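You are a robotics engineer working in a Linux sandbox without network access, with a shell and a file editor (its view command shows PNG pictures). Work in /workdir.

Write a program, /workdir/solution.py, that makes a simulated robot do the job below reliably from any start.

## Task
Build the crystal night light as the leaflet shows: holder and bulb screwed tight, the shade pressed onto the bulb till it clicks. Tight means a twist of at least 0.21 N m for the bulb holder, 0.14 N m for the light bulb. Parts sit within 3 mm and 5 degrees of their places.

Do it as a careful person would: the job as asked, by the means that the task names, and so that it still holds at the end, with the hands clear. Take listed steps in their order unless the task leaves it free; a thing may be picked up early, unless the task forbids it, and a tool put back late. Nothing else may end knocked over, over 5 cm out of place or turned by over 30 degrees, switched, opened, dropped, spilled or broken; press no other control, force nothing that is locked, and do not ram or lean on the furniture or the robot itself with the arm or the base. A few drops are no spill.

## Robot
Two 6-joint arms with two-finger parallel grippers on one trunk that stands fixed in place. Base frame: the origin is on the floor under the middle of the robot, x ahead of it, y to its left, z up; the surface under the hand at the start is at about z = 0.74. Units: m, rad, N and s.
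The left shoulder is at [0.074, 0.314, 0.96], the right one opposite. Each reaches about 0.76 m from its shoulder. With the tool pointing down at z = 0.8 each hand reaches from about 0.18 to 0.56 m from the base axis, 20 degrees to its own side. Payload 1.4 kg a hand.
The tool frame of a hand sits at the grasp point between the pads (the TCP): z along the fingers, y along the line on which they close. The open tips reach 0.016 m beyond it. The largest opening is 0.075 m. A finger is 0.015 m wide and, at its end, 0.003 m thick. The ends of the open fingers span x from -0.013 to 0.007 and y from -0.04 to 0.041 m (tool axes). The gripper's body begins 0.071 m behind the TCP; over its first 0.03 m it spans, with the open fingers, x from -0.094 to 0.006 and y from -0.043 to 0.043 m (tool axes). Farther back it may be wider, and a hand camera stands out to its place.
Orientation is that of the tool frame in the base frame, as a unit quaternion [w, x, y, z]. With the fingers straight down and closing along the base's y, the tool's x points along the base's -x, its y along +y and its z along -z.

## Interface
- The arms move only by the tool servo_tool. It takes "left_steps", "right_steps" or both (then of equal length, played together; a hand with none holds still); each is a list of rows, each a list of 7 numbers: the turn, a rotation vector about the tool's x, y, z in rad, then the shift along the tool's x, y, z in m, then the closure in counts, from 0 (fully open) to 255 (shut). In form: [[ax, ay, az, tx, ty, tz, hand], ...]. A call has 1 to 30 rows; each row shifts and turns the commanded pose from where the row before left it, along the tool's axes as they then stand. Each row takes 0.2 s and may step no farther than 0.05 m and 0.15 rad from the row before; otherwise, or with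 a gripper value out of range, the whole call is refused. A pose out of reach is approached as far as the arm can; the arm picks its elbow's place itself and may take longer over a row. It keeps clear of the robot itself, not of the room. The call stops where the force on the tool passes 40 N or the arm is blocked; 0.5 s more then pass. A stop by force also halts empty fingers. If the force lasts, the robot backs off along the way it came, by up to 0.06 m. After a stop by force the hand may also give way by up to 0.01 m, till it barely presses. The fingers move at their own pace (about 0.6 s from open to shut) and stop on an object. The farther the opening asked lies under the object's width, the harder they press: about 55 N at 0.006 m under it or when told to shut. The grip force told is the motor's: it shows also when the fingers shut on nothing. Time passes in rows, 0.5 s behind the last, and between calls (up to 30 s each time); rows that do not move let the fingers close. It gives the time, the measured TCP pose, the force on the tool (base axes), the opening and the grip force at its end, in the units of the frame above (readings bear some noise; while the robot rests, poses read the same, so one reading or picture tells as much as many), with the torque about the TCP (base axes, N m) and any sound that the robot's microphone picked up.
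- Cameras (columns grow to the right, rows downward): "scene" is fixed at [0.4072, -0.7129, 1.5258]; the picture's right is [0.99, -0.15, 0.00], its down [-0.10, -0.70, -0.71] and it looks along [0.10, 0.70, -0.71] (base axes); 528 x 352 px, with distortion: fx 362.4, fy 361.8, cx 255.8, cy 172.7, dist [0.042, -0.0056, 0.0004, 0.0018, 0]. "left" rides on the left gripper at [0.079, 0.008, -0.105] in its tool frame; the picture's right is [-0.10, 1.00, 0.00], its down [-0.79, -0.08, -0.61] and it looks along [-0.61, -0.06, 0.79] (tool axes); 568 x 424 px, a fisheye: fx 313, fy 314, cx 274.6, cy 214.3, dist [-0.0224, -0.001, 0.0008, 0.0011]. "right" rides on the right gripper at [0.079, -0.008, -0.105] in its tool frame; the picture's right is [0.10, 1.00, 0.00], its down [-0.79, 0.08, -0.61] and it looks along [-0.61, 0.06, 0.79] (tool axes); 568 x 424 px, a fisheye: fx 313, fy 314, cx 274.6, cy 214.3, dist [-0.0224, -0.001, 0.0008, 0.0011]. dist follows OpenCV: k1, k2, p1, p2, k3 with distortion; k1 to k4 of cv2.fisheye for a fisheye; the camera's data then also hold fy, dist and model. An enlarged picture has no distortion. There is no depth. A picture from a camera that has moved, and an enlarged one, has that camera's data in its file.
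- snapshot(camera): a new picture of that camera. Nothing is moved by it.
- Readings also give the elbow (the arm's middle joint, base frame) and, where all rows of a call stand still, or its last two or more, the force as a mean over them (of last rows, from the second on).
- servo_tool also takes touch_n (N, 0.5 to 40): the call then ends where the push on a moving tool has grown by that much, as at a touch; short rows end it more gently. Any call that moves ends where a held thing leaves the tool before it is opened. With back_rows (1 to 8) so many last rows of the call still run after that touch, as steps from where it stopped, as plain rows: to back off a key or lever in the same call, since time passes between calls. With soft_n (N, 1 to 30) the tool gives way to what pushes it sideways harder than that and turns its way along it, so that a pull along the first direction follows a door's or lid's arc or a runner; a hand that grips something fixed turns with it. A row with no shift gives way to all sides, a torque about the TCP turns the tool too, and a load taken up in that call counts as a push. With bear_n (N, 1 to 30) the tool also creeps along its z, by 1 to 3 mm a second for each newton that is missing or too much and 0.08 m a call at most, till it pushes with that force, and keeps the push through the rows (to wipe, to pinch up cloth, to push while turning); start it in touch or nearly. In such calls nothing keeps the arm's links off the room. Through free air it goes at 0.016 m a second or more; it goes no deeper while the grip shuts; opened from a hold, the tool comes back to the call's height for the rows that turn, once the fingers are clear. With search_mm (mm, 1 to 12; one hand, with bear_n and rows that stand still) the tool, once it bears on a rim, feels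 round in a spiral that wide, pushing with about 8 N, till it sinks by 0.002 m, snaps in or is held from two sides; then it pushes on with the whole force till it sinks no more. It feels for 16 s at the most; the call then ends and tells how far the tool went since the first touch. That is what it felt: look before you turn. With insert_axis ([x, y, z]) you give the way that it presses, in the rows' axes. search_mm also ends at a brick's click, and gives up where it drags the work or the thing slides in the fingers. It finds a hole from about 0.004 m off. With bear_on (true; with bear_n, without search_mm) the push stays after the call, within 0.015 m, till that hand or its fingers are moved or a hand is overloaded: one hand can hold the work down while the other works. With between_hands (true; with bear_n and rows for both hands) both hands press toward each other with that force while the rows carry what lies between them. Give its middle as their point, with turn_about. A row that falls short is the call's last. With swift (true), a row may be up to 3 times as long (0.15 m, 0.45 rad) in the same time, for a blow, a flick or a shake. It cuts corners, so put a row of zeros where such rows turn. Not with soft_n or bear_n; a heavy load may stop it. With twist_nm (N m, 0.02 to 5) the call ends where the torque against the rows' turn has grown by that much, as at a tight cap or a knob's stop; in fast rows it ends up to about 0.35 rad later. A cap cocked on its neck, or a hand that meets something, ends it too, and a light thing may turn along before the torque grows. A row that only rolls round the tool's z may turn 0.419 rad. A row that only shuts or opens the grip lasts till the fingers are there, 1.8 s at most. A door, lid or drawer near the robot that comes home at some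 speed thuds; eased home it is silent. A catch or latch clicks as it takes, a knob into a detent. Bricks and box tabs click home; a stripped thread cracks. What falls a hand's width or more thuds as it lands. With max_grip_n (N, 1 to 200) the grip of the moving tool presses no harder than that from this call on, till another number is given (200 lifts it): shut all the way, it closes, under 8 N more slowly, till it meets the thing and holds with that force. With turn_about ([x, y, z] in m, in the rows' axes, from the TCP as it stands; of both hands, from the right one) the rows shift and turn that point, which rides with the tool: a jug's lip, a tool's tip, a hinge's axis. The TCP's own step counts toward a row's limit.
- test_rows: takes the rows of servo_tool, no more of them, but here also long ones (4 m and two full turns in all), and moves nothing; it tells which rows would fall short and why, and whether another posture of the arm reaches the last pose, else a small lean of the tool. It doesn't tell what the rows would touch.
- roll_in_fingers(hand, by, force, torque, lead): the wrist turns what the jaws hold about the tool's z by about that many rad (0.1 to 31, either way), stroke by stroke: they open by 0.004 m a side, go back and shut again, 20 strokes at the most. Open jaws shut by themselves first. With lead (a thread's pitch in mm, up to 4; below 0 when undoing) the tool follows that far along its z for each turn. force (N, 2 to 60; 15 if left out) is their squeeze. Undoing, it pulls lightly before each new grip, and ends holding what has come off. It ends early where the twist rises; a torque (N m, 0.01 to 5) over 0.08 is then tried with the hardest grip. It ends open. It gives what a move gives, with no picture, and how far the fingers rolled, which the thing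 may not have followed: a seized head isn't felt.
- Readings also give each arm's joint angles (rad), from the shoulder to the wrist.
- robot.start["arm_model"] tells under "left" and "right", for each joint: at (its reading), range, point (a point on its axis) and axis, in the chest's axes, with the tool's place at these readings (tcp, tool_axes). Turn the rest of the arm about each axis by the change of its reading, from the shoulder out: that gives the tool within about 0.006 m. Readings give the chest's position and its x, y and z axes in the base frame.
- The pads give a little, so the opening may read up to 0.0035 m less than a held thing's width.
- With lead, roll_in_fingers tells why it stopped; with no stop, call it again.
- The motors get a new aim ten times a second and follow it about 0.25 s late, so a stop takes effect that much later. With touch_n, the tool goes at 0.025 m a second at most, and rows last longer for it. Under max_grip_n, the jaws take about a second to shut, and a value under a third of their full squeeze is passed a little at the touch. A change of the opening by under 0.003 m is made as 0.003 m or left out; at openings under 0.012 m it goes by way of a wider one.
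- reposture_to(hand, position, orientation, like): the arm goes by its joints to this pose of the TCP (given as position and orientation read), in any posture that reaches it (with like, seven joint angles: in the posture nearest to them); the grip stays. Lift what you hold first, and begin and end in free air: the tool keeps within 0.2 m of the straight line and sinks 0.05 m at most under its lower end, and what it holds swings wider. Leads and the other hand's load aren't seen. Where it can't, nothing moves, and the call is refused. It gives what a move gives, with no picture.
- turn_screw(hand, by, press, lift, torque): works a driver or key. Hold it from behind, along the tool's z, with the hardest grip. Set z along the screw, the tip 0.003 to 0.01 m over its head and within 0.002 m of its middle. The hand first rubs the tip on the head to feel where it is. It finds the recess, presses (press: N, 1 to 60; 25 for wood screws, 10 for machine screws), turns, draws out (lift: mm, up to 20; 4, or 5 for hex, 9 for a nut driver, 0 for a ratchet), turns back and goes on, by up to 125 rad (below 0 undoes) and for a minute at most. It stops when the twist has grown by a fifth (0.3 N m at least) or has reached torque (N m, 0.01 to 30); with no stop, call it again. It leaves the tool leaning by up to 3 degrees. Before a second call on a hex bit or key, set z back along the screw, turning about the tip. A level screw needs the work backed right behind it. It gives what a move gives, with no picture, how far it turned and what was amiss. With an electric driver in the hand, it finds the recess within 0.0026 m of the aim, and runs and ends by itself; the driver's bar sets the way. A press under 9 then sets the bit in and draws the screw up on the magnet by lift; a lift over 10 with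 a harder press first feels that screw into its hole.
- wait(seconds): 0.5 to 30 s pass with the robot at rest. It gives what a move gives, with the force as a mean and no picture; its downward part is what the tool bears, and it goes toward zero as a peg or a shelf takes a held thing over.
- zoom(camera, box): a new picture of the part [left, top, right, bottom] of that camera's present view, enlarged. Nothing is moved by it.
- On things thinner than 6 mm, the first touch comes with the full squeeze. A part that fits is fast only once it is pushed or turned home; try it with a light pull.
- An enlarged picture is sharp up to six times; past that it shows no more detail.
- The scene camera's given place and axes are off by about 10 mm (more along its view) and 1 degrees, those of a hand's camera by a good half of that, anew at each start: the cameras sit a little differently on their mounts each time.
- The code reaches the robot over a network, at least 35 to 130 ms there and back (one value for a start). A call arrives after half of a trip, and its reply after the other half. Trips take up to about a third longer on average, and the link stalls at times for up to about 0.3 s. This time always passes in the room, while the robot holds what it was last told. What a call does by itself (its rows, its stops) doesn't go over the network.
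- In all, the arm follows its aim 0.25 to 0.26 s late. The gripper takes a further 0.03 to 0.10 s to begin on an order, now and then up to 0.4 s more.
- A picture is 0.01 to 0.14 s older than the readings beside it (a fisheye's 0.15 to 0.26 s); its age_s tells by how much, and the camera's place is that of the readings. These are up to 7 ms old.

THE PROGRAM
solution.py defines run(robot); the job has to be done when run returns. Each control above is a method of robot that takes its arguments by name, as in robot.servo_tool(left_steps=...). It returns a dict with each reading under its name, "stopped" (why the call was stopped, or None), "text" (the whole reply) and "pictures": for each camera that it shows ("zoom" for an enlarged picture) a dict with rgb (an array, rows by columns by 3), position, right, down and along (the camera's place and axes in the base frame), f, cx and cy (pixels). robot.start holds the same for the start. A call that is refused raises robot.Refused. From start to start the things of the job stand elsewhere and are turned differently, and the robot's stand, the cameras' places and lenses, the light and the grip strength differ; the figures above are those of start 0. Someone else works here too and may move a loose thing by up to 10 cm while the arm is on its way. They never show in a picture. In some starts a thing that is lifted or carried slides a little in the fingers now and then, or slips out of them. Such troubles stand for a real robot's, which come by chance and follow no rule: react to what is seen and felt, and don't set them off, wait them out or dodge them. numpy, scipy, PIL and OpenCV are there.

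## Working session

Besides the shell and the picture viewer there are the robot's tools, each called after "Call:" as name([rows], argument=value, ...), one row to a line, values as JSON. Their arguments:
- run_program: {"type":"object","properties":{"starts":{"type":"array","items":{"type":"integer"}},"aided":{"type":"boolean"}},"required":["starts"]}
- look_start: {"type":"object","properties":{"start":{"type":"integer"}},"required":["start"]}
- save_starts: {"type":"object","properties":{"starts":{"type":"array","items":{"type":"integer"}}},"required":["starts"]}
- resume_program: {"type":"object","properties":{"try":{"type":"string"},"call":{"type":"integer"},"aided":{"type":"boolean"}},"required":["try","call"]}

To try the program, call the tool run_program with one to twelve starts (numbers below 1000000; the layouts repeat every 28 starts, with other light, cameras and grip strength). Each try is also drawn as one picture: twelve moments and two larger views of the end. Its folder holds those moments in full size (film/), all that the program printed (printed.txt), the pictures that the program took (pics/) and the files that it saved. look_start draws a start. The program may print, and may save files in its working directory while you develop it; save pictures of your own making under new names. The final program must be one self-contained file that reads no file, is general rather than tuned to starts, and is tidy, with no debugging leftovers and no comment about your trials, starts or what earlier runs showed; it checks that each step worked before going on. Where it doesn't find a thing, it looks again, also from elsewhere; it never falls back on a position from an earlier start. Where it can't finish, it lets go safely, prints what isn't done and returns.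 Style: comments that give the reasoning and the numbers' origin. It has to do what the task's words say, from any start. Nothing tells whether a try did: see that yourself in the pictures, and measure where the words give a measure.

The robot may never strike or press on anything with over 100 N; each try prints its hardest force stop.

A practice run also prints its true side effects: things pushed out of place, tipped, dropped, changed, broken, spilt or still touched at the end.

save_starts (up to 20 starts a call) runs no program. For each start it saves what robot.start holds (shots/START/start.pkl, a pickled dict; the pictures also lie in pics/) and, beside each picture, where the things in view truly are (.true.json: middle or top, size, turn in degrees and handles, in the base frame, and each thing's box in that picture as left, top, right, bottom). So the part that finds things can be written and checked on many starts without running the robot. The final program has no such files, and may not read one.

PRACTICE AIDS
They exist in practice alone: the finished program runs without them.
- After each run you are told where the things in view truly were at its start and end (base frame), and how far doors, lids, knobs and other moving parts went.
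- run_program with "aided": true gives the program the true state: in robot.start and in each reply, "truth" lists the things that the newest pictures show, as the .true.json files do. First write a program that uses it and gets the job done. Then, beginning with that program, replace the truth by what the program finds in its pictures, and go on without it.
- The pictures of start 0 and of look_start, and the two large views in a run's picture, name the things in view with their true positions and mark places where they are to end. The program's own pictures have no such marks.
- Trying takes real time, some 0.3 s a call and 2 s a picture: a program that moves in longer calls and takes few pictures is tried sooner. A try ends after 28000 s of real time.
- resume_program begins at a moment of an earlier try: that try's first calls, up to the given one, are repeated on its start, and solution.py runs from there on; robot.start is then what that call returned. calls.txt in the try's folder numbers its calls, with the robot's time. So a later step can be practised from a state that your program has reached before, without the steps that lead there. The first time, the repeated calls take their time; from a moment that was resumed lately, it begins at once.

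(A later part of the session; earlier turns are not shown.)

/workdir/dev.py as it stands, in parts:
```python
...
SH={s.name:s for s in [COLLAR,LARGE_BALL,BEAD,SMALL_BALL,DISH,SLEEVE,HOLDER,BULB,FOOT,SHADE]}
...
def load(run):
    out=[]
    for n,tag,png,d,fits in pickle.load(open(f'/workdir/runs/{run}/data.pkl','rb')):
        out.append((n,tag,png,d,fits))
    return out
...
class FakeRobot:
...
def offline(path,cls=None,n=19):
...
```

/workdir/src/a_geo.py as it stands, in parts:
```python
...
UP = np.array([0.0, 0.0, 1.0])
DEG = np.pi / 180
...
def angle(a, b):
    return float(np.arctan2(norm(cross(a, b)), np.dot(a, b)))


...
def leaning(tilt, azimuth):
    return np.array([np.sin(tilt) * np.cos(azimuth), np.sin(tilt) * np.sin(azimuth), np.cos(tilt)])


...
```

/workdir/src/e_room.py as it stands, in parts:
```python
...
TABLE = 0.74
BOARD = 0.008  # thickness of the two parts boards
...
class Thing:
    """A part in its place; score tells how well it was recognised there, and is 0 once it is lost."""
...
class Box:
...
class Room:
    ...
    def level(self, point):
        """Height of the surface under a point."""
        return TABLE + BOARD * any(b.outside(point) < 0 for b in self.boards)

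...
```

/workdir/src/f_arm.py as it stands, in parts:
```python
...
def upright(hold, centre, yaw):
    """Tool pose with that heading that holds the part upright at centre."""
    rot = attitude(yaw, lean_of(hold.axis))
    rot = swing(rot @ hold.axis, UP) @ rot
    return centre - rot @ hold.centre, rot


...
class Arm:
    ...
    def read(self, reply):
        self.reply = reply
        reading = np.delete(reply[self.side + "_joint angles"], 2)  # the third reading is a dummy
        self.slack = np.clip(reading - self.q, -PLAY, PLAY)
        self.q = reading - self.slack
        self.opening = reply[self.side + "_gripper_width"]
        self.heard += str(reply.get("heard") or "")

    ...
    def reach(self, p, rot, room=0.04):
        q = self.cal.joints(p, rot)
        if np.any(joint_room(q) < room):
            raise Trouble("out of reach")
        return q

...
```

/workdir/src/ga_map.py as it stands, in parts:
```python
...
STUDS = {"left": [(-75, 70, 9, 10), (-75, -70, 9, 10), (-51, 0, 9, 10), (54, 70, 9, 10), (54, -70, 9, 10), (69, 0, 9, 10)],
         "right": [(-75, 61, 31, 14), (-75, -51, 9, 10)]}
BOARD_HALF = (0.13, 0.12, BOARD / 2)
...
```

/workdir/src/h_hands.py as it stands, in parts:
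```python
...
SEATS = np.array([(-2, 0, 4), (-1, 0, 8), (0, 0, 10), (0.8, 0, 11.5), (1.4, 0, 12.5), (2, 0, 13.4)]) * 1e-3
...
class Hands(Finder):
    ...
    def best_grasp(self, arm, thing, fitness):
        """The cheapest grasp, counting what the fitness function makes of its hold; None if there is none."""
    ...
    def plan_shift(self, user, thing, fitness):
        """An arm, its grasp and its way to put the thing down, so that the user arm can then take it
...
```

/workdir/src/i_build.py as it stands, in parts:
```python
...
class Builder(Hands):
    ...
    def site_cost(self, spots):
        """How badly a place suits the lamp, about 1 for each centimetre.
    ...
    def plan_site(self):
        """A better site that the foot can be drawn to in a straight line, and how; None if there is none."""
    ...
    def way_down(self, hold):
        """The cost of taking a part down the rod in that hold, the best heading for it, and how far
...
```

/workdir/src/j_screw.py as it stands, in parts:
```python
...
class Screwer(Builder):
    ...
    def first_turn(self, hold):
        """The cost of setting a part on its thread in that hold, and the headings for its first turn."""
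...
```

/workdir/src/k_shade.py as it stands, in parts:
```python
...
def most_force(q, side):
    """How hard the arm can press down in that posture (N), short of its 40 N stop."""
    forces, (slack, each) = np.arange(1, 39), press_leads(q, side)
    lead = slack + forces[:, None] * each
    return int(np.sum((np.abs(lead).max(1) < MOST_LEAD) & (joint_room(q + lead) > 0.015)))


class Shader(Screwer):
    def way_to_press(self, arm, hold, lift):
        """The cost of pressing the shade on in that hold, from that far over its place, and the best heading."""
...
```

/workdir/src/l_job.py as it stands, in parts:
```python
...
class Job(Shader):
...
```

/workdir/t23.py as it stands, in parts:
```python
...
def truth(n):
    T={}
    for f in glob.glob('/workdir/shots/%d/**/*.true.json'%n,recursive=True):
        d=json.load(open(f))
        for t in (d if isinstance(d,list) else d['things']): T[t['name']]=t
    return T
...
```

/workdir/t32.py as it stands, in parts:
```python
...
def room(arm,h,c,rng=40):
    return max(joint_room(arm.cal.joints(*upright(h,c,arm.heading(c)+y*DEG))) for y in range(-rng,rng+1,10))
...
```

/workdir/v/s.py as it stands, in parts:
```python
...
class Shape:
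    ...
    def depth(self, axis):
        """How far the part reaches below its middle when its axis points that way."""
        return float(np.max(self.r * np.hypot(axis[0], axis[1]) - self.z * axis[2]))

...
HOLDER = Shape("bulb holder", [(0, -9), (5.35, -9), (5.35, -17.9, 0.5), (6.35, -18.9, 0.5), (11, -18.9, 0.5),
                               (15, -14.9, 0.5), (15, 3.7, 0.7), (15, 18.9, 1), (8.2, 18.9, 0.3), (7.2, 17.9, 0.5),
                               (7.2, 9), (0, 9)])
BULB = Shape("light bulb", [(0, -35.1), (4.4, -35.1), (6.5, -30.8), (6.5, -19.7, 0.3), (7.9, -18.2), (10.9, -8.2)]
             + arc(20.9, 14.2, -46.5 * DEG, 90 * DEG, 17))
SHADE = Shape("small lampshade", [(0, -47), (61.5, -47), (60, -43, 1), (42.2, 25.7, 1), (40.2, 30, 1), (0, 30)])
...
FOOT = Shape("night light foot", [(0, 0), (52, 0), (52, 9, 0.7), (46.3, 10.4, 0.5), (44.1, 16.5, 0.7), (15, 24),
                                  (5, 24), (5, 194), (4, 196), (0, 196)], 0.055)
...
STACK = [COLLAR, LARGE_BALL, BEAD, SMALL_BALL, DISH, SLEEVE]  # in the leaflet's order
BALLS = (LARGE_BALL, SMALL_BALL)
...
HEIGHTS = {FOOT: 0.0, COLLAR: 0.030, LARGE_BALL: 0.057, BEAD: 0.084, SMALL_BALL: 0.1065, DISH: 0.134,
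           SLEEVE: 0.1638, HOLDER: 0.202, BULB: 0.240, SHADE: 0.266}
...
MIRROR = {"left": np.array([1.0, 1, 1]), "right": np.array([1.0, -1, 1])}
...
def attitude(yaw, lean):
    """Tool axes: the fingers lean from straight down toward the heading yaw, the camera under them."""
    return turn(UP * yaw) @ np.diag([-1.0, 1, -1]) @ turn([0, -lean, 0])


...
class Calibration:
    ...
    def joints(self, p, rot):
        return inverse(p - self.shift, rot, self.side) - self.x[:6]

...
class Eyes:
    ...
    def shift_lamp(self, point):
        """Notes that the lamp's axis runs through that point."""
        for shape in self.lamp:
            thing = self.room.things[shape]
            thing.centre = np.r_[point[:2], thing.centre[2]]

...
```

```bash
cd /workdir && cat src/j_screw.py src/k_shade.py
```

```text
# ----------------------------------------------------------------------------------------------
# Screwing in the holder and the bulb
# ----------------------------------------------------------------------------------------------
class Thread:
    """A part that screws on: what it goes onto, how far over its final place it stands when only
    set on (m), its pitch (m), and the grip (N) and the twist (N m) that tighten it."""

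    def __init__(self, onto, travel, pitch, force, twist):
        self.onto, self.travel, self.pitch, self.force, self.twist = onto, travel, pitch, force, twist


# The twists are the task's 0.21 and 0.14 N m with a margin for the joints' friction, which may
# make up 0.15 N m of the reading.  The pads pass on about 0.4 times the grip times the width.
THREADS = {HOLDER: Thread(SLEEVE, 0.006, 0.0015, 60, 0.42), BULB: Thread(HOLDER, 0.008, 0.003, 30, 0.32)}
DISH_RIM = -0.0046  # its height over the dish's middle


class Screwer(Builder):
    def __init__(self, robot):
        super().__init__(robot)
        self.steadying = False

    def steady(self):
        """The left hand takes hold of the dish's rim, since the whole lamp spins at 0.13 N m."""
        arm, dish, options = self.left, self.room.things[DISH], []
        for lean, aside in product((72, 78), range(-60, 31, 10)):
            hold = hold_at(dish, lean * DEG, DISH_RIM, SEATS[0])
            yaw = arm.heading(dish.centre) + aside * DEG
            p, rot = upright(hold, dish.centre, yaw)
            back = -unit(flat(rot[:, 2]))
            q = arm.cal.joints(p + np.outer([0, 0.03, 0.06], back), rot)
            if joint_room(q).min() > 0.1:
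                # The farther round to the left it stands, the more room the right hand has to turn.
                cost = 100 * over_by(0.03, arm.clearance(q, WIDEST, self.lamp).min()) + 3 * over_by(0.4, joint_room(q).min())
                options.append((cost + abs(aside + 30) / 60 + abs(lean - 78) / 60, hold, yaw, back))
        if not options:
            raise Trouble("the left hand can't reach the dish")
        _, hold, yaw, back = min(options, key=lambda option: option[0])
        arm.closure = closure_for(WIDEST)
        arm.travel(arm.reach(*upright(hold, dish.centre + 0.06 * back, yaw)), rest=2)
        self.steadying = True
        for away, doubt in ((0.03, 0.014), (0.012, 0.004)):
            self.measure(arm, dish, doubt, 0.4)
            arm.line(*upright(hold, dish.centre + away * back, yaw), 0.012)
            arm.settle(*upright(hold, dish.centre + away * back, yaw), SEATS[0], 0.0015, 0.003, 0.04, 4)
        arm.line(*upright(hold, dish.centre, yaw), 0.008)
        self.say("steady", arm.settle(*upright(hold, dish.centre, yaw), SEATS[0], 0.0012, 0.002, 0.04, 4), (yaw - arm.heading(dish.centre)) / DEG)
        arm.grip(0, 25)
        self.say("steadied", arm.opening)
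        self.truth(DISH, FOOT)
        if abs(arm.opening - 2 * DISH.radius + 0.001) > 0.004:
            raise Trouble("the dish is not squarely between the fingers")

    def release_lamp(self):
        if self.steadying:
            arm, self.steadying = self.left, False
            arm.relax()
            arm.grip(WIDEST)
            p, rot = arm.pose()
            arm.line(p - 0.06 * unit(flat(rot[:, 2])), rot, 0.015)

    def sweep(self, hold, centre):
        """The headings between which the right hand can turn a part there, from the left to the right."""
        arm = self.right
        yaws = arm.heading(centre) + np.arange(-65, 66, 5) * DEG
        p, rot = (np.array(a) for a in zip(*[upright(hold, centre, yaw) for yaw in yaws]))
        q = arm.cal.joints(p, rot)
        # With its fifth joint nearly straight the wrist has to whip round, and the hand strays.
        ok = (joint_room(q) > 0.07) & (np.abs(q[:, 4] - np.pi / 2) < 1.1)
        ok[ok] = arm.clearance(q[ok], 0.06, self.lamp + [hold.thing.shape], load=False) > 0.005
        runs = np.split(np.arange(len(yaws)), np.flatnonzero(~ok))
        run = max((r[ok[r]] for r in runs), key=len)
        return (yaws[run[-1]], yaws[run[0]]) if len(run) else (0, 0)

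    def first_turn(self, hold):
        """The cost of setting a part on its thread in that hold, and the headings for its first turn."""
        shape = hold.thing.shape
        place = np.r_[self.room.things[FOOT].centre[:2], TABLE + HEIGHTS[shape] + THREADS[shape].travel]
        (first, last), (high, low) = (self.sweep(hold, place + h * UP) for h in (0, 0.024))
        first = min(first, high, self.right.heading(place) + 35 * DEG)
        last = max(last, first - 70 * DEG)
        if first - last < 30 * DEG or first < low or not 15 * DEG < lean_of(hold.axis) < 108 * DEG:
            return np.inf, 0, 0
        return 2 * (70 * DEG - first + last) + 0.7 * abs(lean_of(hold.axis) - 55 * DEG), first, last

    def set_on(self):
        """Sets the part in the right hand onto its thread and gives it a first turn."""
        arm, hold = self.right, self.right.held
        shape = hold.thing.shape
        thread, below = THREADS[shape], self.room.things[THREADS[shape].onto]
        rise = HEIGHTS[shape] + thread.travel - HEIGHTS[thread.onto]
        cost, first, last = self.first_turn(hold)
        self.say("set_on", lean_of(hold.axis) / DEG, first / DEG, last / DEG)
        if not np.isfinite(cost):
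            raise Trouble("the %s sits badly in the fingers" % shape.name)

        def over(height, yaw=first):
            return upright(hold, below.centre + (rise + height) * UP, yaw)

        def settle(height, level):
            return arm.settle(*over(height), hold.centre + shape.bottom * hold.axis, level, 0.002, 0.02, 6)

        arm.travel(arm.reach(*over(0.024)), rest=2)
        for height, doubt, level in ((0.018, 0.014, 0.0015), (0.012, 0.003, 0.0008)):
            self.check_hold(arm, 0.004)
            self.measure(arm, below, doubt, 0.4)
            arm.line(*over(height), 0.012)
            self.say("  step", settle(height, level))
        self.say("  step", settle(0.004, 0.0008))
        arm.line(*over(-0.004), 0.004, rest=2)
        self.say("  on", (arm.pose()[0] - over(0)[0]) * 1000)
        self.truth(shape, FOOT)
        # The thread begins 7 mm below the rim; a part that stands on the rim holds the hand back.
        if arm.pose()[0][2] - over(0)[0][2] > 0.004 or self.check_hold(arm, 0.003) > 0.004:
            arm.line(*over(0.024), 0.012)
            raise Trouble("the %s has not gone onto its thread" % shape.name)
        ok = arm.line(*over(-0.003, last), 0.03, hold.centre, swing_step=0.1, twist_nm=0.12, may_stop=True)
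        self.say("  turned", ok, (arm.pose()[0] - over(0, last)[0]) * 1000)
        self.let_go(arm)
        hold.thing.score = 0
        p, rot = arm.pose()
        arm.line(p + 0.03 * UP, rot, rest=2)
        self.truth(shape, FOOT)
        if not self.seen_on_lamp(arm, shape, thread.travel + 0.001):
            raise Lost(shape)

    def screw(self, thing):
        """Turns a part that sits on its thread, stroke by stroke, till it is home and tight."""
        arm, shape, grip, thread = self.right, thing.shape, GRIPS[thing.shape], THREADS[thing.shape]
        below, options = self.room.things[thread.onto], []
        for lean in np.arange(25, 66, 5) * DEG:
            hold = hold_at(thing, lean, grip.place, np.array([0, 0, 0.007]))
            first, last = self.sweep(hold, thing.centre)
            if joint_room(arm.cal.joints(*upright(hold, thing.centre + 0.035 * UP, (first + last) / 2))) > 0.05:
                options.append((first - last - 0.5 * lean, first, last, hold))
        if not options:
            raise Trouble("the right hand can't reach the %s" % shape.name)
        _, first, last, hold = max(options, key=lambda option: option[0])
        middle, opening = (first + last) / 2, closure_for(grip.width + 0.018)
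        self.say("screw", lean_of(hold.axis) / DEG, (first - last) / DEG)

        def swing_to(yaw, height=0.0, rest=1):
            arm.closure = opening
            arm.line(*upright(hold, thing.centre + height * UP, yaw), 0.04, hold.centre, pause=1, rest=rest)

        def stroke(start, end, force, twist, pace):
            """Swings back with open fingers, grips and turns; gives how far it came, if the twist stopped it."""
            swing_to(start)
            arm.closure = 255  # shut in the same call, so that the twist counts from the empty hand's
            sink = thread.pitch * (start - end) / (2 * np.pi) + 0.001
            through = arm.line(*upright(hold, thing.centre - sink * UP, end), 0.04, hold.centre, swing_step=pace,
                               pause=1, rest=0, max_grip_n=force, twist_nm=twist, may_stop=True)
            rot = arm.pose()[1]
            turned = start - np.arctan2(-rot[1, 0], -rot[0, 0])
            self.say("  stroke", through, twist, turned / DEG, (arm.pose()[0] + rot @ hold.centre - thing.centre) * 1000, arm.opening, arm.reply["right_torque"][2], rotvec(arm.cal.tool(arm.command)[1] @ rot.T)[2], arm.reply["left_torque"][2], arm.reply.get("heard"))
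            self.truth(shape, FOOT)
            if arm.opening < grip.width - 0.006:
                raise Lost(FOOT)
            return None if through or not arm.reply["stopped"] else turned

        def gap():
            """Looks at the part and the one below it; gives how far it still has to go down."""
            swing_to(middle, rest=2)
            self.measure(arm, below, 0.005, 0.3)
            self.measure(arm, thing, 0.005, 0.45)
            self.say("  gap", (thing.centre[2] - below.centre[2] - HEIGHTS[shape] + HEIGHTS[thread.onto]) * 1000)
            return thing.centre[2] - below.centre[2] - HEIGHTS[shape] + HEIGHTS[thread.onto]

        arm.closure = opening
        arm.travel(arm.reach(*upright(hold, thing.centre + 0.03 * UP, middle)), rest=2)
        self.measure(arm, thing, 0.012, 0.45)
        try:
            # Quick strokes with a light grip run it down till the twist rises, or for a turn more than it needs.
            jams, strokes = 0, int((thread.travel / thread.pitch + 1.5) * 2 * np.pi / (first - last)) + 1
            for n in range(strokes):
                if n % 4 == 0:
                    gap()
                if stroke(first, last, grip.force + 4, 0.12, 0.14) is not None:
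                    if gap() < 0.0025:
                        break
                    jams += 1
                    if jams == 4:
                        raise Trouble("the %s jams on its thread" % shape.name)
            if gap() > 0.003:
                raise Trouble("the %s doesn't go down its thread" % shape.name)
            # Slow, hard strokes tighten it.  Once it is tight, a stroke only winds up the soft wrist,
            # by less than 20 degrees; two such in a row rule out a stop by the joints' friction.
            firm, reach = 0, min(0.45, (first - last) / 2)
            for _ in range(16):
                turned = stroke(middle + reach, middle - reach, thread.force, thread.twist, 0.04)
                firm = firm + 1 if turned is not None and turned < 20 * DEG else 0
                if firm == 2:
                    return
            raise Trouble("the %s doesn't get tight" % shape.name)
        finally:
            arm.relax()
            arm.grip(grip.width + 0.018)
            p, rot = arm.pose()
            arm.line(p + 0.03 * UP, rot, 0.015)

    def screw_in(self, shape):
        """Puts the holder or the bulb on and screws it tight."""
        if not self.knows(FOOT):
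            self.locate(FOOT)
        if shape not in self.lamp and (self.knows(shape) or not self.seen_on_lamp(self.right, shape, THREADS[shape].travel + 0.001)):
            self.left.park()
            self.fetch(self.right, shape, lambda hold: self.first_turn(hold)[0])
            self.left.park()
            self.set_on()
        self.right.park()
        self.steady()
        self.screw(self.room.things[shape])
        self.release_lamp()


# ----------------------------------------------------------------------------------------------
# The shade
# ----------------------------------------------------------------------------------------------
def press_leads(q, side):
    """How far each joint's command has to lead it: to take up its friction, and for each newton downward."""
    each = jacobian(q, side).T @ [0, 0, -1, 0, 0, 0] / STIFFNESS
    return 0.8 * np.clip(each * STIFFNESS * 50, -1, 1) * friction_lag(q), each


def most_force(q, side):
    """How hard the arm can press down in that posture (N), short of its 40 N stop."""
    forces, (slack, each) = np.arange(1, 39), press_leads(q, side)
    lead = slack + forces[:, None] * each
    return int(np.sum((np.abs(lead).max(1) < MOST_LEAD) & (joint_room(q + lead) > 0.015)))


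class Shader(Screwer):
    def way_to_press(self, arm, hold, lift):
        """The cost of pressing the shade on in that hold, from that far over its place, and the best heading."""
        place, best = np.r_[self.room.things[FOOT].centre[:2], TABLE + HEIGHTS[SHADE]], (np.inf, 0)
        for aside in np.arange(-50, 51, 10) * DEG:
            p, rot = upright(hold, place, arm.heading(place) + aside)
            q = arm.cal.joints(np.array([p, p + lift * UP]), rot)
            if joint_room(q).min() > 0.06 and lean_of(hold.axis) < 80 * DEG:
                cost = (38 - most_force(q[0], arm.side)) / 8 + 3 * over_by(0.15, joint_room(q).min()) + 0.3 * abs(aside)
                best = min(best, (cost, arm.heading(place) + aside))
        return best

    def stand_by(self, arm):
        """Takes a camera to where it sees the holder and the shade over it, from the side and 0.29 m away."""
        place = np.r_[self.room.things[FOOT].centre[:2], 1.02]
        arm.closure = closure_for(WIDEST)
        for aside in np.array([-20, 0, -40, 20]) * DEG * MIRROR[arm.side][1]:
            yaw = arm.heading(place) + aside
            if self.visit(arm, place - 0.17 * leaning(np.pi / 2, yaw), attitude(yaw, 78 * DEG)):
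                return
        raise Trouble("the lamp can't be seen from the side")

    def shade_offset(self, arm, centre, axis, doubt):
        """How far the shade, about at that pose, is from its place on the lamp as that camera sees it; its axis."""
        holder = self.room.things[HOLDER]
        self.measure(arm, holder, 0.012, 0.4)
        view = arm.zoom(centre, SHADE.size + doubt)
        fit = self.match(view, SHADE, centre, [axis], doubt)
        offset = fit.centre - holder.centre - (HEIGHTS[SHADE] - HEIGHTS[HOLDER]) * UP
        self.show(view, [fit], "shade", offset * 1000, fit.axis[:2] / DEG)
        self.truth(SHADE, BULB)
        if fit.score < 0.45:
            raise Trouble("the shade is not seen over the lamp")
        return offset, fit.axis

    def clicked(self):
        return any(word in self.right.heard for word in ("snap", "click"))

    def press(self, arm, hold):
        """Presses straight down with the gripped shade, harder and harder, till it clicks."""
        arm.grip(0, 60)
        (p0, rot0), jac = arm.pose(), jacobian(arm.q, arm.side)
        rot0 = swing(rot0 @ hold.axis, UP) @ rot0
        (slack, each), most = press_leads(arm.q, arm.side), most_force(arm.q, arm.side)
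        base = arm.q + slack
        for force in [2, 4] + list(np.linspace(4, most, 2 + most // 3)[1:]):
            if self.clicked():
                break
            # The springs aren't known exactly, so whatever the hand strays is taken off the next command.
            p, rot = arm.pose()
            base = base + 0.7 * np.linalg.solve(jac, np.r_[flat(p0 - p), rotvec(rot0 @ rot.T)])
            going = arm.send(list(np.linspace(arm.command, base + force * each, 4)[1:]), rest=2, may_stop=True)
            self.say("  press", force, going, (arm.pose()[0] - p0) * 1000, rotvec(rot0 @ arm.pose()[1].T) / DEG, arm.reply[arm.side + "_contact_force"], self.right.heard)
            if not going or norm(arm.pose()[0] - p0) > 0.015:
                break
        self.truth(SHADE, BULB)
        arm.relax()

    def lift_off(self, arm):
        arm.held = None
        arm.grip(GRIPS[SHADE].opening + 0.006)
        p, rot = arm.pose()
        arm.line(p + 0.025 * UP, rot, 0.012)

    def lower_shade(self):
        """Lowers the shade in the right hand onto the bulb, guided by the left camera, and presses it on."""
        arm, hold = self.right, self.right.held
        cost, yaw = self.way_to_press(arm, hold, 0.072)
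        if not np.isfinite(cost):
            raise Trouble("the shade sits badly in the fingers")
        self.stand_by(self.left)
        place = self.room.things[HOLDER].centre + (HEIGHTS[SHADE] - HEIGHTS[HOLDER]) * UP

        def over(height):
            return upright(hold, place + height * UP, yaw)

        arm.travel(arm.reach(*over(0.072)), rest=2)  # its rim clears the bulb from 0.056 m up
        for height, doubt in ((0.066, 0.016), (0.034, 0.006), (0.012, 0.004)):
            arm.line(*over(height), 0.012)
            arm.settle(*over(height), hold.centre, 0.0012, 0.003, 0.015, 5)
            self.check_hold(arm)
            p, rot = arm.pose()
            near = self.room.things[HOLDER].centre + (HEIGHTS[SHADE] - HEIGHTS[HOLDER]) * UP + p + rot @ hold.centre - place
            place = p + rot @ hold.centre - self.shade_offset(self.left, near, rot @ hold.axis, doubt)[0]
        # The clip meets the bulb 2 to 4 mm over its place; from then on the hand stays behind.
        for height in np.arange(0.008, -0.005, -0.002):
            arm.settle(*over(height), hold.centre, 0.001, 0.0012, 0.015, 4)
            self.say("  lower", height, (arm.pose()[0] - over(height)[0]) * 1000)
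            if arm.pose()[0][2] - over(height)[0][2] > 0.003:
                break
        self.truth(SHADE, BULB)
        try:
            self.press(arm, hold)
        finally:
            hold.thing.centre, hold.thing.axis, hold.thing.score = place, UP, 0
            self.lift_off(arm)

    def press_again(self):
        """Takes the shade on the lamp by its finial anew, with the arm and the posture that press hardest."""
        shade, options = self.room.things[SHADE], []
        for arm, lean in product((self.right, self.left), range(20, 51, 3)):
            hold = hold_at(shade, lean * DEG, GRIPS[SHADE].place, SEATS[1])
            options.append((*self.way_to_press(arm, hold, 0.026), arm, hold))
        cost, yaw, arm, hold = min(options, key=lambda option: option[0])
        self.say("press again", arm.side, cost, lean_of(hold.axis) / DEG)
        if not np.isfinite(cost):
            raise Trouble("no hand reaches the top of the shade")
        arm.other.park()
        arm.closure = closure_for(GRIPS[SHADE].opening + 0.012)
        arm.travel(arm.reach(*upright(hold, shade.centre + 0.026 * UP, yaw)), rest=2)
        for height, doubt in ((0.012, 0.012), (0.0, 0.004)):
            self.measure(arm, shade, doubt, 0.45)
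            arm.line(*upright(hold, shade.centre + height * UP, yaw), 0.008)
        arm.settle(*upright(hold, shade.centre, yaw), SEATS[1], 0.001, 0.002, 0.02, 5)
        try:
            self.press(arm, hold)
        finally:
            self.lift_off(arm)
        arm.park()

    def fit_shade(self):
        """Puts the shade on the bulb and presses it till it clicks."""
        if not self.knows(FOOT):
            self.locate(FOOT)
        if SHADE in self.lamp:
            self.press_again()
        elif self.knows(SHADE) or not self.seen_on_lamp(self.left, SHADE, 0.006):
            self.left.park()
            self.fetch(self.right, SHADE, lambda hold: self.way_to_press(self.right, hold, 0.072)[0])
            self.right.heard = ""
            self.lower_shade()
            if not self.seen_on_lamp(self.left, SHADE, 0.006):
                raise Lost(SHADE)
        if not self.clicked():
            raise Trouble("the shade has not clicked")
        self.stand_by(self.left)
        offset, axis = self.shade_offset(self.left, self.room.things[SHADE].centre, UP, 0.008)
        if norm(offset) > 0.005 or angle(axis, UP) > 5 * DEG:
            raise Trouble("the shade is not square on the bulb")
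```

```bash
cd /workdir && cat src/l_job.py src/x2.py src/e0.py dev.py; cat t23.py | head -50
```

```text
# ----------------------------------------------------------------------------------------------
# The whole job
# ----------------------------------------------------------------------------------------------
class Job(Shader):
    def recover(self, trouble):
        """After a step has gone wrong: empty fingers open and back off, and a lost thing is given up."""
        if isinstance(trouble, Lost) and trouble.shape in self.room.things:
            self.room.things[trouble.shape].score = 0
        self.release_lamp()
        for arm in (self.left, self.right):
            if not arm.held and arm.clearance(arm.q) < 0.015:
                arm.relax()
                arm.grip(min(WIDEST, arm.opening + 0.02))
                p, rot = arm.pose()
                arm.line(p - 0.025 * rot[:, 2] + 0.01 * UP, rot, 0.012)

    def attempt(self, step, *arguments):
        """Runs a step till it has worked; gives None, or what went wrong in the end."""
        trouble = None
        for _ in range(7):
            try:
                if trouble:
                    last, trouble = trouble, None
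                    self.recover(last)
                step(*arguments)
                return None
            except (Trouble, self.robot.Refused) as error:
                self.say("TROUBLE", error)
                trouble = error
        return trouble

    def map_table(self, arm):
        arm.other.park()
        self.survey(arm)

    def clear_hands(self):
        self.recover(None)
        for arm in (self.left, self.right):
            if arm.held:
                self.set_aside(arm)
        for arm in (self.left, self.right):
            arm.park()

    def build(self):
        steps = [("find the parts on the right", self.survey, self.right),
                 ("find the parts on the left", self.map_table, self.left)]
        steps += [("put the %s on the rod" % shape.name, self.stack, shape) for shape in STACK]
        steps += [("screw the %s tight" % shape.name, self.screw_in, shape) for shape in THREADS]
        steps += [("press the shade on", self.fit_shade)]
        for n, (_, *step) in enumerate(steps):
            self.checkpoint(n)
            trouble = self.attempt(*step)
            if trouble:
                print("Stopped, because %s. Not done: %s." % (trouble, "; ".join(name for name, *_ in steps[n:])))
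                break
        trouble = self.attempt(self.clear_hands)
        if trouble:
            print("The hands are not clear, because %s." % trouble)


# ---- development harness ----
import pickle,time,traceback,io
np.set_printoptions(precision=1,suppress=True,linewidth=200)
F=open('log.txt','w');DATA=open('data.pkl','wb');MOVES=[];COUNT=[0,0]
SH={s.name:s for s in LOOKS}
def fmt(w): return '%.4g'%w if isinstance(w,(float,np.floating)) else str(w)
class Counted:
    def __init__(s,r): s.r=r;s.start=r.start;s.Refused=r.Refused;s.last=r.start;s.seen={}
    def __getattr__(s,k):
        f=getattr(s.r,k)
        def g(**a):
            COUNT[0]+=1;r=f(**a)
            if 'time' in r: s.last=r
            if r.get('truth'): s.seen=r['truth']
            return r
        return g
class P(pickle.Pickler):
    def persistent_id(s,o): return o.name if isinstance(o,Shape) else 'robot' if isinstance(o,Counted) else None
class Dev(Job):
    first=0
    def say(s,*w): print('%.0f'%s.robot.last['time'],*map(fmt,w),file=F,flush=True)
    def truth(s,*shapes):
        T=[t for t in s.robot.seen if SH.get(t['name']) in shapes]
        if T: s.say('   TRUTH',*['%s %s t%d y%d;'%(t['name'][-6:],np.round(np.array(t['centre'])*1000).astype(int),t['tilt'],t['yaw']) for t in T])
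    def show(s,v,fits,*w,quiet=False):
        n=COUNT[1];COUNT[1]+=1;quiet or s.say('#%d'%n,*[f.shape.name[-6:]+' %.2f/%.2f'%(f.score,f.shown) for f in fits[:3]],*w)
        im=np.clip(v.rgb,0,255).astype(np.uint8).copy()
        pickle.dump((n,w[0] if w else '',cv2.imencode('.jpg',im,[1,97])[1],dict(f=v.f,c=v.c,k=v.k,eye=v.eye,axes=v.axes,q=v.q,tool=v.tool,opening=v.opening,screens=[(t.shape.name,t.centre,t.axis) for t in v.screens]),[(f.shape.name,f.centre,f.axis,f.score) for f in fits]),DATA);DATA.flush()
        for f,col in zip(fits,[(255,0,0),(0,255,0),(0,255,255),(255,0,255)]*9):
            for p in v.lines(f.shape,f.centre,f.axis,7/v.scale(f.centre))[3]:
                if np.abs(p).max()<5000: cv2.circle(im,tuple(int(x) for x in np.round(p*16)),14,col,-1,cv2.LINE_AA,4)
        cv2.putText(im,'%d %s %s'%(n,w[0] if w else '',' '.join('%.2f'%f.score for f in fits[:3])),(5,24),0,.8,(255,255,0),2,cv2.LINE_AA)
        cv2.imwrite('d%03d.jpg'%n,im[...,::-1],[1,80])
    def peek(s,arm,tag,c=None,r=.06): s.show(arm.snapshot() if c is None else arm.zoom(c,r),[],tag)
    def checkpoint(s,n):
        s.say('##### STEP',n,'call',COUNT[0],'cpu %.0f'%time.process_time())
        with open('state%s.pkl'%n,'wb') as f: P(f).dump({k:v for k,v in s.__dict__.items()})
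    def attempt(s,step,*a):
        s.skip=getattr(s,'skip',0)-1
        return None if s.skip>=0 else super().attempt(step,*a)
    def restore(s,path,skip=0):
        robot=s.robot
        class U(pickle.Unpickler):
            def persistent_load(u,k): return robot if k=='robot' else SH[k]
            def find_class(u,m,k): return globals()[k] if k in globals() and 'numpy' not in m else super().find_class(m,k)
        s.__dict__.update(U(open('/workdir/runs/'+path+'.pkl','rb')).load());s.skip=skip;r=robot.start
        for a in (s.left,s.right):
            k=a.side+'_';q=a.q;a.read(robot.reposture_to(hand=a.side,position=list(r[k+'position']),orientation=list(r[k+'orientation']),like=list(r[k+'joint angles'])));a.command=np.delete(r[k+'joint angles'],2);s.say('resync',(a.q-q)*1000)
_send=Arm.send
def send(s,commands,rest=1,**o):
    q0,c0=s.q,s.command
    try: ok=False;ok=_send(s,commands,rest,**o)
    finally:
        MOVES.append(dict(side=s.side,t=s.reply['time'],q0=q0,c0=c0,q=s.q,c=s.command,n=len(commands),rest=rest,ok=ok,held=s.held is not None,F=s.reply[s.side+'_contact_force'],T=s.reply[s.side+'_torque']))
        if not ok and 'twist' not in str(s.reply['stopped']): print('  STOP',s.reply['stopped'] or [k+':'+str(v)[:200] for k,v in s.reply.items() if 'reach' in k],file=F,flush=True)
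        if s.reply.get('heard'): print('  HEARD',s.reply['heard'],file=F,flush=True)
    return ok
Arm.send=send
import sys as _sys,types as _types
if __name__ not in _sys.modules or _sys.modules[__name__].__dict__ is not globals():
    _m=_types.ModuleType('devsol');_sys.modules['devsol']=_m
    for _k,_v in list(globals().items()):
        if isinstance(_v,type) and _v.__module__==__name__: _v.__module__='devsol';setattr(_m,_k,_v)
def run(robot):
    if 'left' not in robot.start.get('pictures',{}): robot.start['pictures']={k:robot.snapshot(camera=k)['pictures'][k] for k in ('left','right')}
    j=Dev(Counted(robot))
    try: experiment(j)
    except Exception: print(traceback.format_exc()[-1800:],file=F,flush=True);print('CRASH')
    j.say('END',[s.name[-6:] for s in j.lamp],'cpu %.0f'%time.process_time())
    pickle.dump(MOVES,open('moves.pkl','wb'))
def experiment(j): j.build()
import pickle,glob,os,time,sys
for f in sorted(glob.glob('/workdir/src/[a-w]*_*.py')): exec(open(f).read())
np.set_printoptions(precision=2,suppress=True,linewidth=170)
def draw(v,fits,text='',size=None,crop=None):
    im=np.clip(v.rgb,0,255).astype(np.uint8).copy()
    for f,col in zip(fits,[(255,0,0),(0,255,0),(0,255,255),(255,0,255)]*9):
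        _,_,w,u,n=v.lines(f.shape,f.centre,f.axis,5/v.scale(f.centre))
        for p in u:
            if np.abs(p).max()<5000: cv2.circle(im,tuple(int(x) for x in np.round(p*16)),8,col,-1,cv2.LINE_AA,4)
    if crop:
        f=fits[0];c=v.project(f.centre);r=f.shape.reach*v.scale(f.centre)*crop
        k=(size or 400)/2/r;im=cv2.warpAffine(im,np.float32([[k,0,k*(r-c[0])],[0,k,k*(r-c[1])]]),(size or 400,)*2,flags=cv2.INTER_CUBIC)
    elif size: im=cv2.resize(im,(size,int(size*im.shape[0]/im.shape[1])),interpolation=cv2.INTER_AREA)
    for i,t in enumerate(text.split('\n')): cv2.putText(im,t,(3,12+13*i),0,.42,(255,255,0),1,cv2.LINE_AA)
    return im
def sheet(ims,out,cols):
    h=max(i.shape[0] for i in ims);w=max(i.shape[1] for i in ims);M=np.zeros((h*((len(ims)+cols-1)//cols),w*cols,3),np.uint8)
    for k,i in enumerate(ims): M[k//cols*h:k//cols*h+i.shape[0],k%cols*w:k%cols*w+i.shape[1]]=i
    cv2.imwrite('/workdir/v/'+out,M[...,::-1])
SH={s.name:s for s in [COLLAR,LARGE_BALL,BEAD,SMALL_BALL,DISH,SLEEVE,HOLDER,BULB,FOOT,SHADE]}
def axes_all(tilts,step=20):
    return [leaning(t*DEG,a) for t in tilts for a in np.arange(0,2*np.pi,2*np.pi/max(1,int(360*np.sin(t*DEG)/step)))]
def load(run):
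    out=[]
    for n,tag,png,d,fits in pickle.load(open(f'/workdir/runs/{run}/data.pkl','rb')):
        out.append((n,tag,png,d,fits))
    return out
def mkview(e):
    n,tag,png,d,fits=e
    pic=dict(rgb=cv2.imdecode(png,1),f=d['f'][0],fy=d['f'][1],cx=d['c'][0],cy=d['c'][1])
    if d['k'] is not None: pic.update(model='fisheye',dist=d['k'])
    v=View(pic,d['eye'],d['axes']);v.q,v.tool,v.opening=d['q'],d['tool'],d['opening'];return v
SH['rod']=ROD
class FakeRobot:
    def __init__(s,n=19): s.start=pickle.load(open(f'/workdir/shots/{n}/start.pkl','rb'))
def offline(path,cls=None,n=19):
    j=(cls or Fitter)(FakeRobot(n))
    T,B,A,j.marks=pickle.load(open('/workdir/runs/'+path+'.pkl','rb'))
    for n,c,a,m in T: j.room.things[SH[n]]=Thing(SH[n],c,a);j.room.things[SH[n]].mark=m
    for c,h,a in B: j.room.boards.append(Box(c,h));j.room.boards[-1].axes=a
    for a,(cal,c,cl,q,h) in zip((j.left,j.right),A):
        a.cal.__dict__=cal;a.command,a.closure,a.q=c,cl,q;a.held=h and Hold(j.room.things[SH[h[0]]],h[1],h[2])
    return j
from dev import *
import json
def truth(n):
    T={}
    for f in glob.glob('/workdir/shots/%d/**/*.true.json'%n,recursive=True):
        d=json.load(open(f))
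        for t in (d if isinstance(d,list) else d['things']): T[t['name']]=t
    return T
if __name__=='__main__':
  ims=[]
  for n in range(20):
    T=truth(n);k=280;im=np.full((int(.8*k),int(1.25*k),3),235,np.uint8)
    px=lambda p:(int((.65-p[1])*k*16),int((.9-p[0])*k*16))
    for nm,t in sorted(T.items(),key=lambda x:'board' not in x[0]):
        c=np.array(t['centre'])
        if nm in SH:
            col={'foot':(120,70,20),'llar':(90,50,0),'ball':(0,160,160),'bead':(220,170,0),'dish':(220,170,0),'eeve':(230,120,110),'lder':(0,0,0),'bulb':(255,0,255),'hade':(190,180,120)}[nm[-4:]]
            cv2.circle(im,px(c),int(SH[nm].radius*k*16),col,-1,cv2.LINE_AA,4)
            if t['tilt']>4 and SH[nm] not in (HOLDER,):cv2.putText(im,'%d'%t['tilt'],(px(c)[0]//16+5,px(c)[1]//16),0,.33,(255,0,0),1,cv2.LINE_AA)
        else:
            R=turn(UP*t['yaw']*DEG);s=np.array(t['size'])/2
            P=np.array([px(c+R@[a*s[0],b*s[1],0]) for a,b in((1,1),(1,-1),(-1,-1),(-1,1))])
            cv2.fillConvexPoly(im,P,(130,160,210) if 'board' in nm else (200,200,200),cv2.LINE_AA,4)
    for y in(.3,-.3):
        for r in(.44,.62):cv2.circle(im,px([.06,y]),int(r*k*16),(0,150,0),1,cv2.LINE_AA,4)
    cv2.line(im,px([.171,.435]),px([.171,-.435]),(0,0,0),1,cv2.LINE_AA,4)
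    cv2.putText(im,str(n),(3,14),0,.5,(0,0,0),1);im[:,-1]=0;im[-1]=0;ims.append(im)
  sheet(ims,'a.png',4)
```

```bash
cd /workdir && python3 - <<'E'
import re
s=open('dev.py').read()
i=s.index('def load(run):');j=s.index('def mkview')
s=s[:i]+'''def load(run):
    out=[];f=open(f'/workdir/runs/{run}/data.pkl','rb')
    while True:
        try: out.append(pickle.load(f))
        except Exception: return out
'''+s[j:]
s=s.replace("v.q,v.tool,v.opening=d['q'],d['tool'],d['opening'];return v","v.q,v.tool,v.opening=d['q'],d['tool'],d['opening'];v.screens=[Thing(SH[a],b,c) for a,b,c in d.get('screens',[])];return v")
i=s.index('def offline(')
s=s[:i]+'''def offline(path,n=19):
    j=Job(FakeRobot(n));robot=j.robot
    class U(pickle.Unpickler):
        def persistent_load(u,k): return robot if k=='robot' else SH[k]
        def find_class(u,m,k): return globals()[k] if k in globals() and 'numpy' not in m else super().find_class(m,k)
    j.__dict__.update(U(open('/workdir/runs/'+path+'.pkl','rb')).load())
    j.say=lambda *w:print(*w)
    return j
'''
open('dev.py','w').write(s)
E
python3 -c "
from t23 import *
T=truth(1)
for k,t in T.items(): print(k,t)
"; ls runs | tail -15; ls runs/037_start56 | head -30
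```

```text
night light foot {'name': 'night light foot', 'centre': [0.539, -0.05, 0.838], 'size': [0.104, 0.104, 0.196], 'yaw': 137.0, 'tilt': 0, 'foot_top_z': [0.74, 0.936], 'box': [80, 249, 160, 395]}
bronze collar {'name': 'bronze collar', 'centre': [0.324, 0.243, 0.754], 'size': [0.034, 0.034, 0.012], 'yaw': -90.0, 'tilt': 0, 'foot_top_z': [0.748, 0.76], 'box': [320, 119, 353, 151]}
large crystal ball {'name': 'large crystal ball', 'centre': [0.372, -0.007, 0.763], 'size': [0.046, 0.046, 0.042], 'yaw': 33.0, 'tilt': 35, 'foot_top_z': [0.729, 0.796], 'box': [111, 170, 148, 208]}
brass bead {'name': 'brass bead', 'centre': [0.4, 0.336, 0.754], 'size': [0.024, 0.024, 0.012], 'yaw': -117.0, 'tilt': 0, 'foot_top_z': [0.748, 0.76], 'box': [392, 182, 412, 203]}
small crystal ball {'name': 'small crystal ball', 'centre': [0.468, 0.14, 0.764], 'size': [0.037, 0.037, 0.033], 'yaw': -120.0, 'tilt': 0, 'foot_top_z': [0.748, 0.781], 'box': [238, 235, 266, 263]}
drip dish {'name': 'drip dish', 'centre': [0.485, 0.334, 0.759], 'size': [0.068, 0.068, 0.022], 'yaw': 4.0, 'tilt': 0, 'foot_top_z': [0.748, 0.77], 'box': [380, 226, 413, 256]}
candle sleeve {'name': 'candle sleeve', 'centre': [0.614, 0.254, 0.751], 'size': [0.022, 0.022, 0.038], 'yaw': -99.0, 'tilt': 90, 'foot_top_z': [0.737, 0.764], 'box': [320, 296, 339, 321]}
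bulb holder {'name': 'bulb holder', 'centre': [0.324, -0.19, 0.763], 'size': [0.03, 0.03, 0.038], 'yaw': 150.0, 'tilt': 90, 'foot_top_z': [0.748, 0.778], 'box': [8, 153, 29, 187]}
light bulb {'name': 'light bulb', 'centre': [0.308, -0.43, 0.756], 'size': [0.042, 0.04, 0.07], 'yaw': 36.0, 'tilt': 73, 'foot_top_z': [0.727, 0.785], 'box': [-65, 160, -45, 195]}
small lampshade {'name': 'small lampshade', 'centre': [0.446, -0.339, 0.795], 'size': [0.123, 0.123, 0.094], 'yaw': -51.0, 'tilt': 0, 'foot_top_z': [0.748, 0.842], 'box': [-39, 206, 25, 288]}
crystal ball board {'name': 'crystal ball board', 'centre': [0.451, 0.225, 0.749], 'size': [0.24, 0.26, 0.018], 'yaw': -98.0, 'tilt': 0, 'foot_top_z': [0.74, 0.758], 'box': [225, 121, 424, 298]}
lampshade board {'name': 'lampshade board', 'centre': [0.423, -0.306, 0.751], 'size': [0.24, 0.26, 0.022], 'yaw': -103.0, 'tilt': 0, 'foot_top_z': [0.74, 0.762], 'box': [-49, 125, 72, 291]}
036_start44
036_start45
036_start46
037_start56
037_start57
037_start59
037_start60
037_start62
037_start65
037_start66
037_start68
037_start69
037_start72
037_start73
037_start74
calls.txt
d000.jpg
d001.jpg
d002.jpg
d003.jpg
d004.jpg
d005.jpg
d006.jpg
d007.jpg
d008.jpg
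d009.jpg
d010.jpg
d011.jpg
d012.jpg
d013.jpg
d014.jpg
d015.jpg
d016.jpg
d017.jpg
d018.jpg
d019.jpg
d020.jpg
d021.jpg
d022.jpg
d023.jpg
d024.jpg
d025.jpg
d026.jpg
d027.jpg
d028.jpg
```

```bash
cd /workdir && cat > t40.py <<'E'
from t23 import *
import sys,traceback
def make(n):
    j=Job(FakeRobot(n));T=truth(n);j.say=lambda *w:print(*w)
    for nm,t in T.items():
        c=np.array(t['centre'])
        if nm in SH:
            s=SH[nm]
            if s is FOOT: c[2]=TABLE
            ax=leaning(t['tilt']*DEG,t['yaw']*DEG)
            if s in BALLS and ax[2]<0: ax=-ax
            j.room.things[s]=Thing(s,c,ax)
        elif 'board' in nm:
            side='left' if 'crystal' in nm else 'right'
            b=Box([c[0],c[1],TABLE+BOARD/2],BOARD_HALF,(t['yaw']+90)*DEG);j.room.boards.append(b)
            for x,y,w,h in np.array(STUDS[side])*1e-3:
                j.room.studs.append(Box(b.centre+b.axes@[x,y,(BOARD+h)/2],[w/2,w/2,h/2],np.arctan2(*b.axes[1::-1,0])))
    for s,t in j.room.things.items():
        if s is not FOOT: t.centre[2]=max(t.centre[2],j.room.level(t.centre)+s.depth(t.axis)) if angle(t.axis,UP)>1.2 else t.centre[2]
    j.room.front=0.2
    for a in (j.left,j.right):
        m=MIRROR[a.side];a.q=a.reach(np.array([0.25,0.52,1.0])*m,attitude(0.8*m[1],0.5))
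    return j
if __name__=='__main__':
  for n in map(int,sys.argv[1:]):
    j=make(n);th=j.room.things;t0=time.time()
    try:
        print('---',n,'foot',th[FOOT].centre[:2],'cost %.1f'%j.site_cost(th[FOOT].centre))
        for shape in STACK+[HOLDER,BULB,SHADE]:
            t0=time.time()
            if shape in STACK:
                plan=j.plan_site()
                if plan:
                    site,arm,hold,yaw=plan;j.shift_lamp(site)
                    print('   drag',arm.side,site[:2],'cost %.1f'%j.site_cost(site),'h',(SEATS[0]-hold.centre)@hold.axis,'%.1fs'%(time.time()-t0))
            t0=time.time()
            user=j.left if shape in STACK else j.right
            fit=(lambda h:j.way_down(h)[0]) if shape in STACK else (lambda h:j.first_turn(h)[0]) if shape is not SHADE else (lambda h:j.way_to_press(j.right,h,.072)[0])
            pick=j.best_grasp(user,th[shape],fit);cost=pick.cost if pick else np.inf
            txt='%s %.1f'%(shape.name[-6:],cost)+(' lean%d s%d'%pick.kind if pick else '')
            if pick and shape in STACK: txt+=' gap%.3f'%j.way_down(pick.hold)[2]
            if pick and shape is SHADE:
                c,yaw=j.way_to_press(j.right,pick.hold,.072);txt+=' F%d'%most_force(j.right.cal.joints(*upright(pick.hold,np.r_[th[FOOT].centre[:2],TABLE+HEIGHTS[SHADE]],yaw)),'right')
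            if cost>3.5:
                plan=j.plan_shift(user,th[shape],fit);txt+=' -> shift %.1f %s'%(plan[0],plan[1] and plan[1].side)
            print('  ',txt,'(%.1fs)'%(time.time()-t0),end=';')
            th[shape]=Thing(shape,np.r_[th[FOOT].centre[:2],TABLE+HEIGHTS[shape]],UP);j.lamp.append(shape)
        print()
    except Exception: print(traceback.format_exc()[-1200:])
E
(timeout 500 python3 t40.py 0 1 2 3 4 5 6 7 8 9 > /tmp/a.txt 2>&1 &) ; timeout 500 python3 t40.py 10 11 12 13 14 15 16 17 18 19 > /tmp/b.txt 2>&1; sleep 5; cat /tmp/a.txt /tmp/b.txt
```

```text
--- 10 foot [ 0.41 -0.14] cost 3.7
   drag left [ 0.36 -0.1 ] cost 0.0 h 0.07 0.2s
   collar 1.7 lean40 s5 gap0.002 (0.3s);   l ball 0.2 lean35 s0 gap0.002 (0.3s);   s bead 1.3 lean40 s4 gap0.002 (0.3s);   l ball 0.2 lean40 s0 gap0.002 (0.3s);   p dish 0.9 lean40 s2 gap0.002 (0.3s);   sleeve 0.1 lean40 s0 gap0.002 (0.3s);   holder inf -> shift 2.9 right (0.6s);   t bulb 0.8 lean90 s0 (0.1s);   pshade 1.8 lean45 s2 F30 (0.1s);
--- 11 foot [ 0.38 -0.01] cost 1.2
   drag left [ 0.37 -0.02] cost 0.0 h 0.07 0.2s
   collar 3.4 lean25 s3 gap0.002 (0.2s);   l ball 0.2 lean40 s0 gap0.002 (0.4s);   s bead 1.3 lean40 s4 gap0.002 (0.4s);   l ball 0.2 lean40 s0 gap0.002 (0.4s);   p dish 1.2 lean40 s2 gap0.002 (0.3s);   sleeve 0.6 lean40 s0 gap0.002 (0.4s);   holder 0.3 lean70 s0 (0.1s);   t bulb 0.5 lean55 s0 (0.1s);   pshade 2.6 lean45 s2 F28 (0.1s);
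--- 12 foot [ 0.58 -0.06] cost 41.0
   drag left [ 0.4  -0.06] cost 0.0 h 0.07 0.2s
   collar 2.1 lean40 s3 gap0.002 (0.4s);   l ball 0.1 lean40 s0 gap0.002 (0.4s);   s bead 1.3 lean40 s4 gap0.002 (0.3s);   l ball 0.2 lean40 s0 gap0.002 (0.3s);   p dish 1.0 lean25 s2 gap0.002 (0.3s);   sleeve 0.1 lean40 s0 gap0.002 (0.3s);   holder 1.5 lean90 s1 (0.1s);   t bulb 0.3 lean75 s0 (0.1s);   pshade 2.2 lean45 s2 F28 (0.1s);
--- 13 foot [0.45 0.13] cost 15.5
   drag left [0.3  0.06] cost 1.0 h 0.085 0.2s
   collar 2.2 lean30 s5 gap0.002 (0.3s);   l ball 0.5 lean40 s0 gap0.002 (0.4s);   s bead 1.7 lean40 s4 gap0.002 (0.4s);   l ball 0.6 lean40 s0 gap0.002 (0.4s);   p dish 0.6 lean40 s2 gap0.002 (0.4s);   sleeve 0.1 lean40 s0 gap0.002 (0.4s);   holder 0.6 lean90 s0 (0.1s);   t bulb 1.3 lean55 s0 (0.1s);   pshade 2.8 lean50 s2 F25 (0.1s);
--- 14 foot [ 0.51 -0.  ] cost 21.9
   drag left [ 0.4  -0.06] cost 0.0 h 0.07 0.2s
   collar 2.2 lean20 s2 gap0.012 (0.4s);   l ball 0.2 lean40 s0 gap0.002 (0.4s);   s bead 1.5 lean25 s4 gap0.002 (0.3s);   l ball 0.2 lean40 s0 gap0.002 (0.4s);   p dish 0.6 lean40 s2 gap0.002 (0.3s);   sleeve 0.2 lean35 s0 gap0.002 (0.4s);   holder 0.6 lean85 s0 (0.1s);   t bulb inf -> shift 2.1 right (0.4s);   pshade 2.2 lean45 s2 F28 (0.1s);
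--- 15 foot [ 0.56 -0.06] cost 35.5
   drag left [ 0.4  -0.06] cost 0.0 h 0.07 0.2s
   collar 1.7 lean40 s5 gap0.002 (0.4s);   l ball 0.2 lean40 s0 gap0.002 (0.4s);   s bead 2.1 lean40 s5 gap0.002 (0.4s);   l ball 0.2 lean40 s0 gap0.002 (0.4s);   p dish 0.6 lean40 s2 gap0.002 (0.4s);   sleeve 0.1 lean40 s0 gap0.002 (0.4s);   holder inf -> shift 2.5 right (2.2s);   t bulb 0.5 lean60 s0 (0.1s);   pshade 2.2 lean45 s2 F28 (0.1s);
--- 16 foot [0.43 0.01] cost 7.3
   drag left [ 0.38 -0.03] cost 0.0 h 0.07 0.2s
   collar 2.0 lean25 s5 gap0.002 (0.4s);   l ball 0.1 lean40 s0 gap0.002 (0.4s);   s bead 0.7 lean40 s1 gap0.002 (0.4s);   l ball 0.6 lean40 s1 gap0.002 (0.4s);   p dish 2.2 lean40 s2 gap0.002 (0.3s);   sleeve 1.1 lean80 s1 gap0.002 (0.3s);   holder 0.6 lean80 s1 (0.1s);   t bulb 0.8 lean50 s0 (0.1s);   pshade 2.2 lean45 s2 F28 (0.1s);
--- 17 foot [ 0.52 -0.07] cost 23.0
   drag left [ 0.4  -0.06] cost 0.0 h 0.07 0.2s
   collar 1.6 lean40 s5 gap0.002 (0.4s);   l ball 0.4 lean25 s0 gap0.002 (0.4s);   s bead 2.3 lean30 s3 gap0.002 (0.3s);   l ball inf -> shift inf None (0.0s);   p dish 0.6 lean40 s2 gap0.002 (0.4s);   sleeve 0.1 lean40 s0 gap0.002 (0.4s);   holder 0.3 lean80 s0 (0.1s);   t bulb 0.6 lean55 s0 (0.2s);   pshade 2.3 lean45 s2 F28 (0.1s);
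--- 18 foot [ 0.3  -0.03] cost 0.0
   collar 2.5 lean35 s5 gap0.002 (0.4s);   l ball 0.3 lean40 s0 gap0.002 (0.4s);   s bead 1.4 lean35 s4 gap0.002 (0.4s);   l ball 0.8 lean20 s0 gap0.002 (0.4s);   p dish 1.2 lean35 s2 gap0.002 (0.3s);   sleeve 0.3 lean30 s0 gap0.002 (0.4s);   holder 3.1 lean85 s1 (0.0s);   t bulb 0.3 lean55 s0 (0.2s);   pshade 1.8 lean45 s2 F30 (0.1s);
--- 19 foot [0.42 0.02] cost 5.9
   drag left [ 0.36 -0.01] cost 0.0 h 0.07 0.2s
   collar 2.7 lean25 s5 gap0.002 (0.2s);   l ball 0.6 lean40 s0 gap0.002 (0.4s);   s bead 1.3 lean40 s4 gap0.002 (0.4s);   l ball 0.3 lean40 s0 gap0.002 (0.4s);   p dish 0.7 lean40 s2 gap0.002 (0.4s);   sleeve 0.1 lean40 s0 gap0.002 (0.4s);   holder 2.9 lean80 s0 (0.0s);   t bulb 0.4 lean60 s0 (0.1s);   pshade 2.2 lean45 s2 F28 (0.1s);
```

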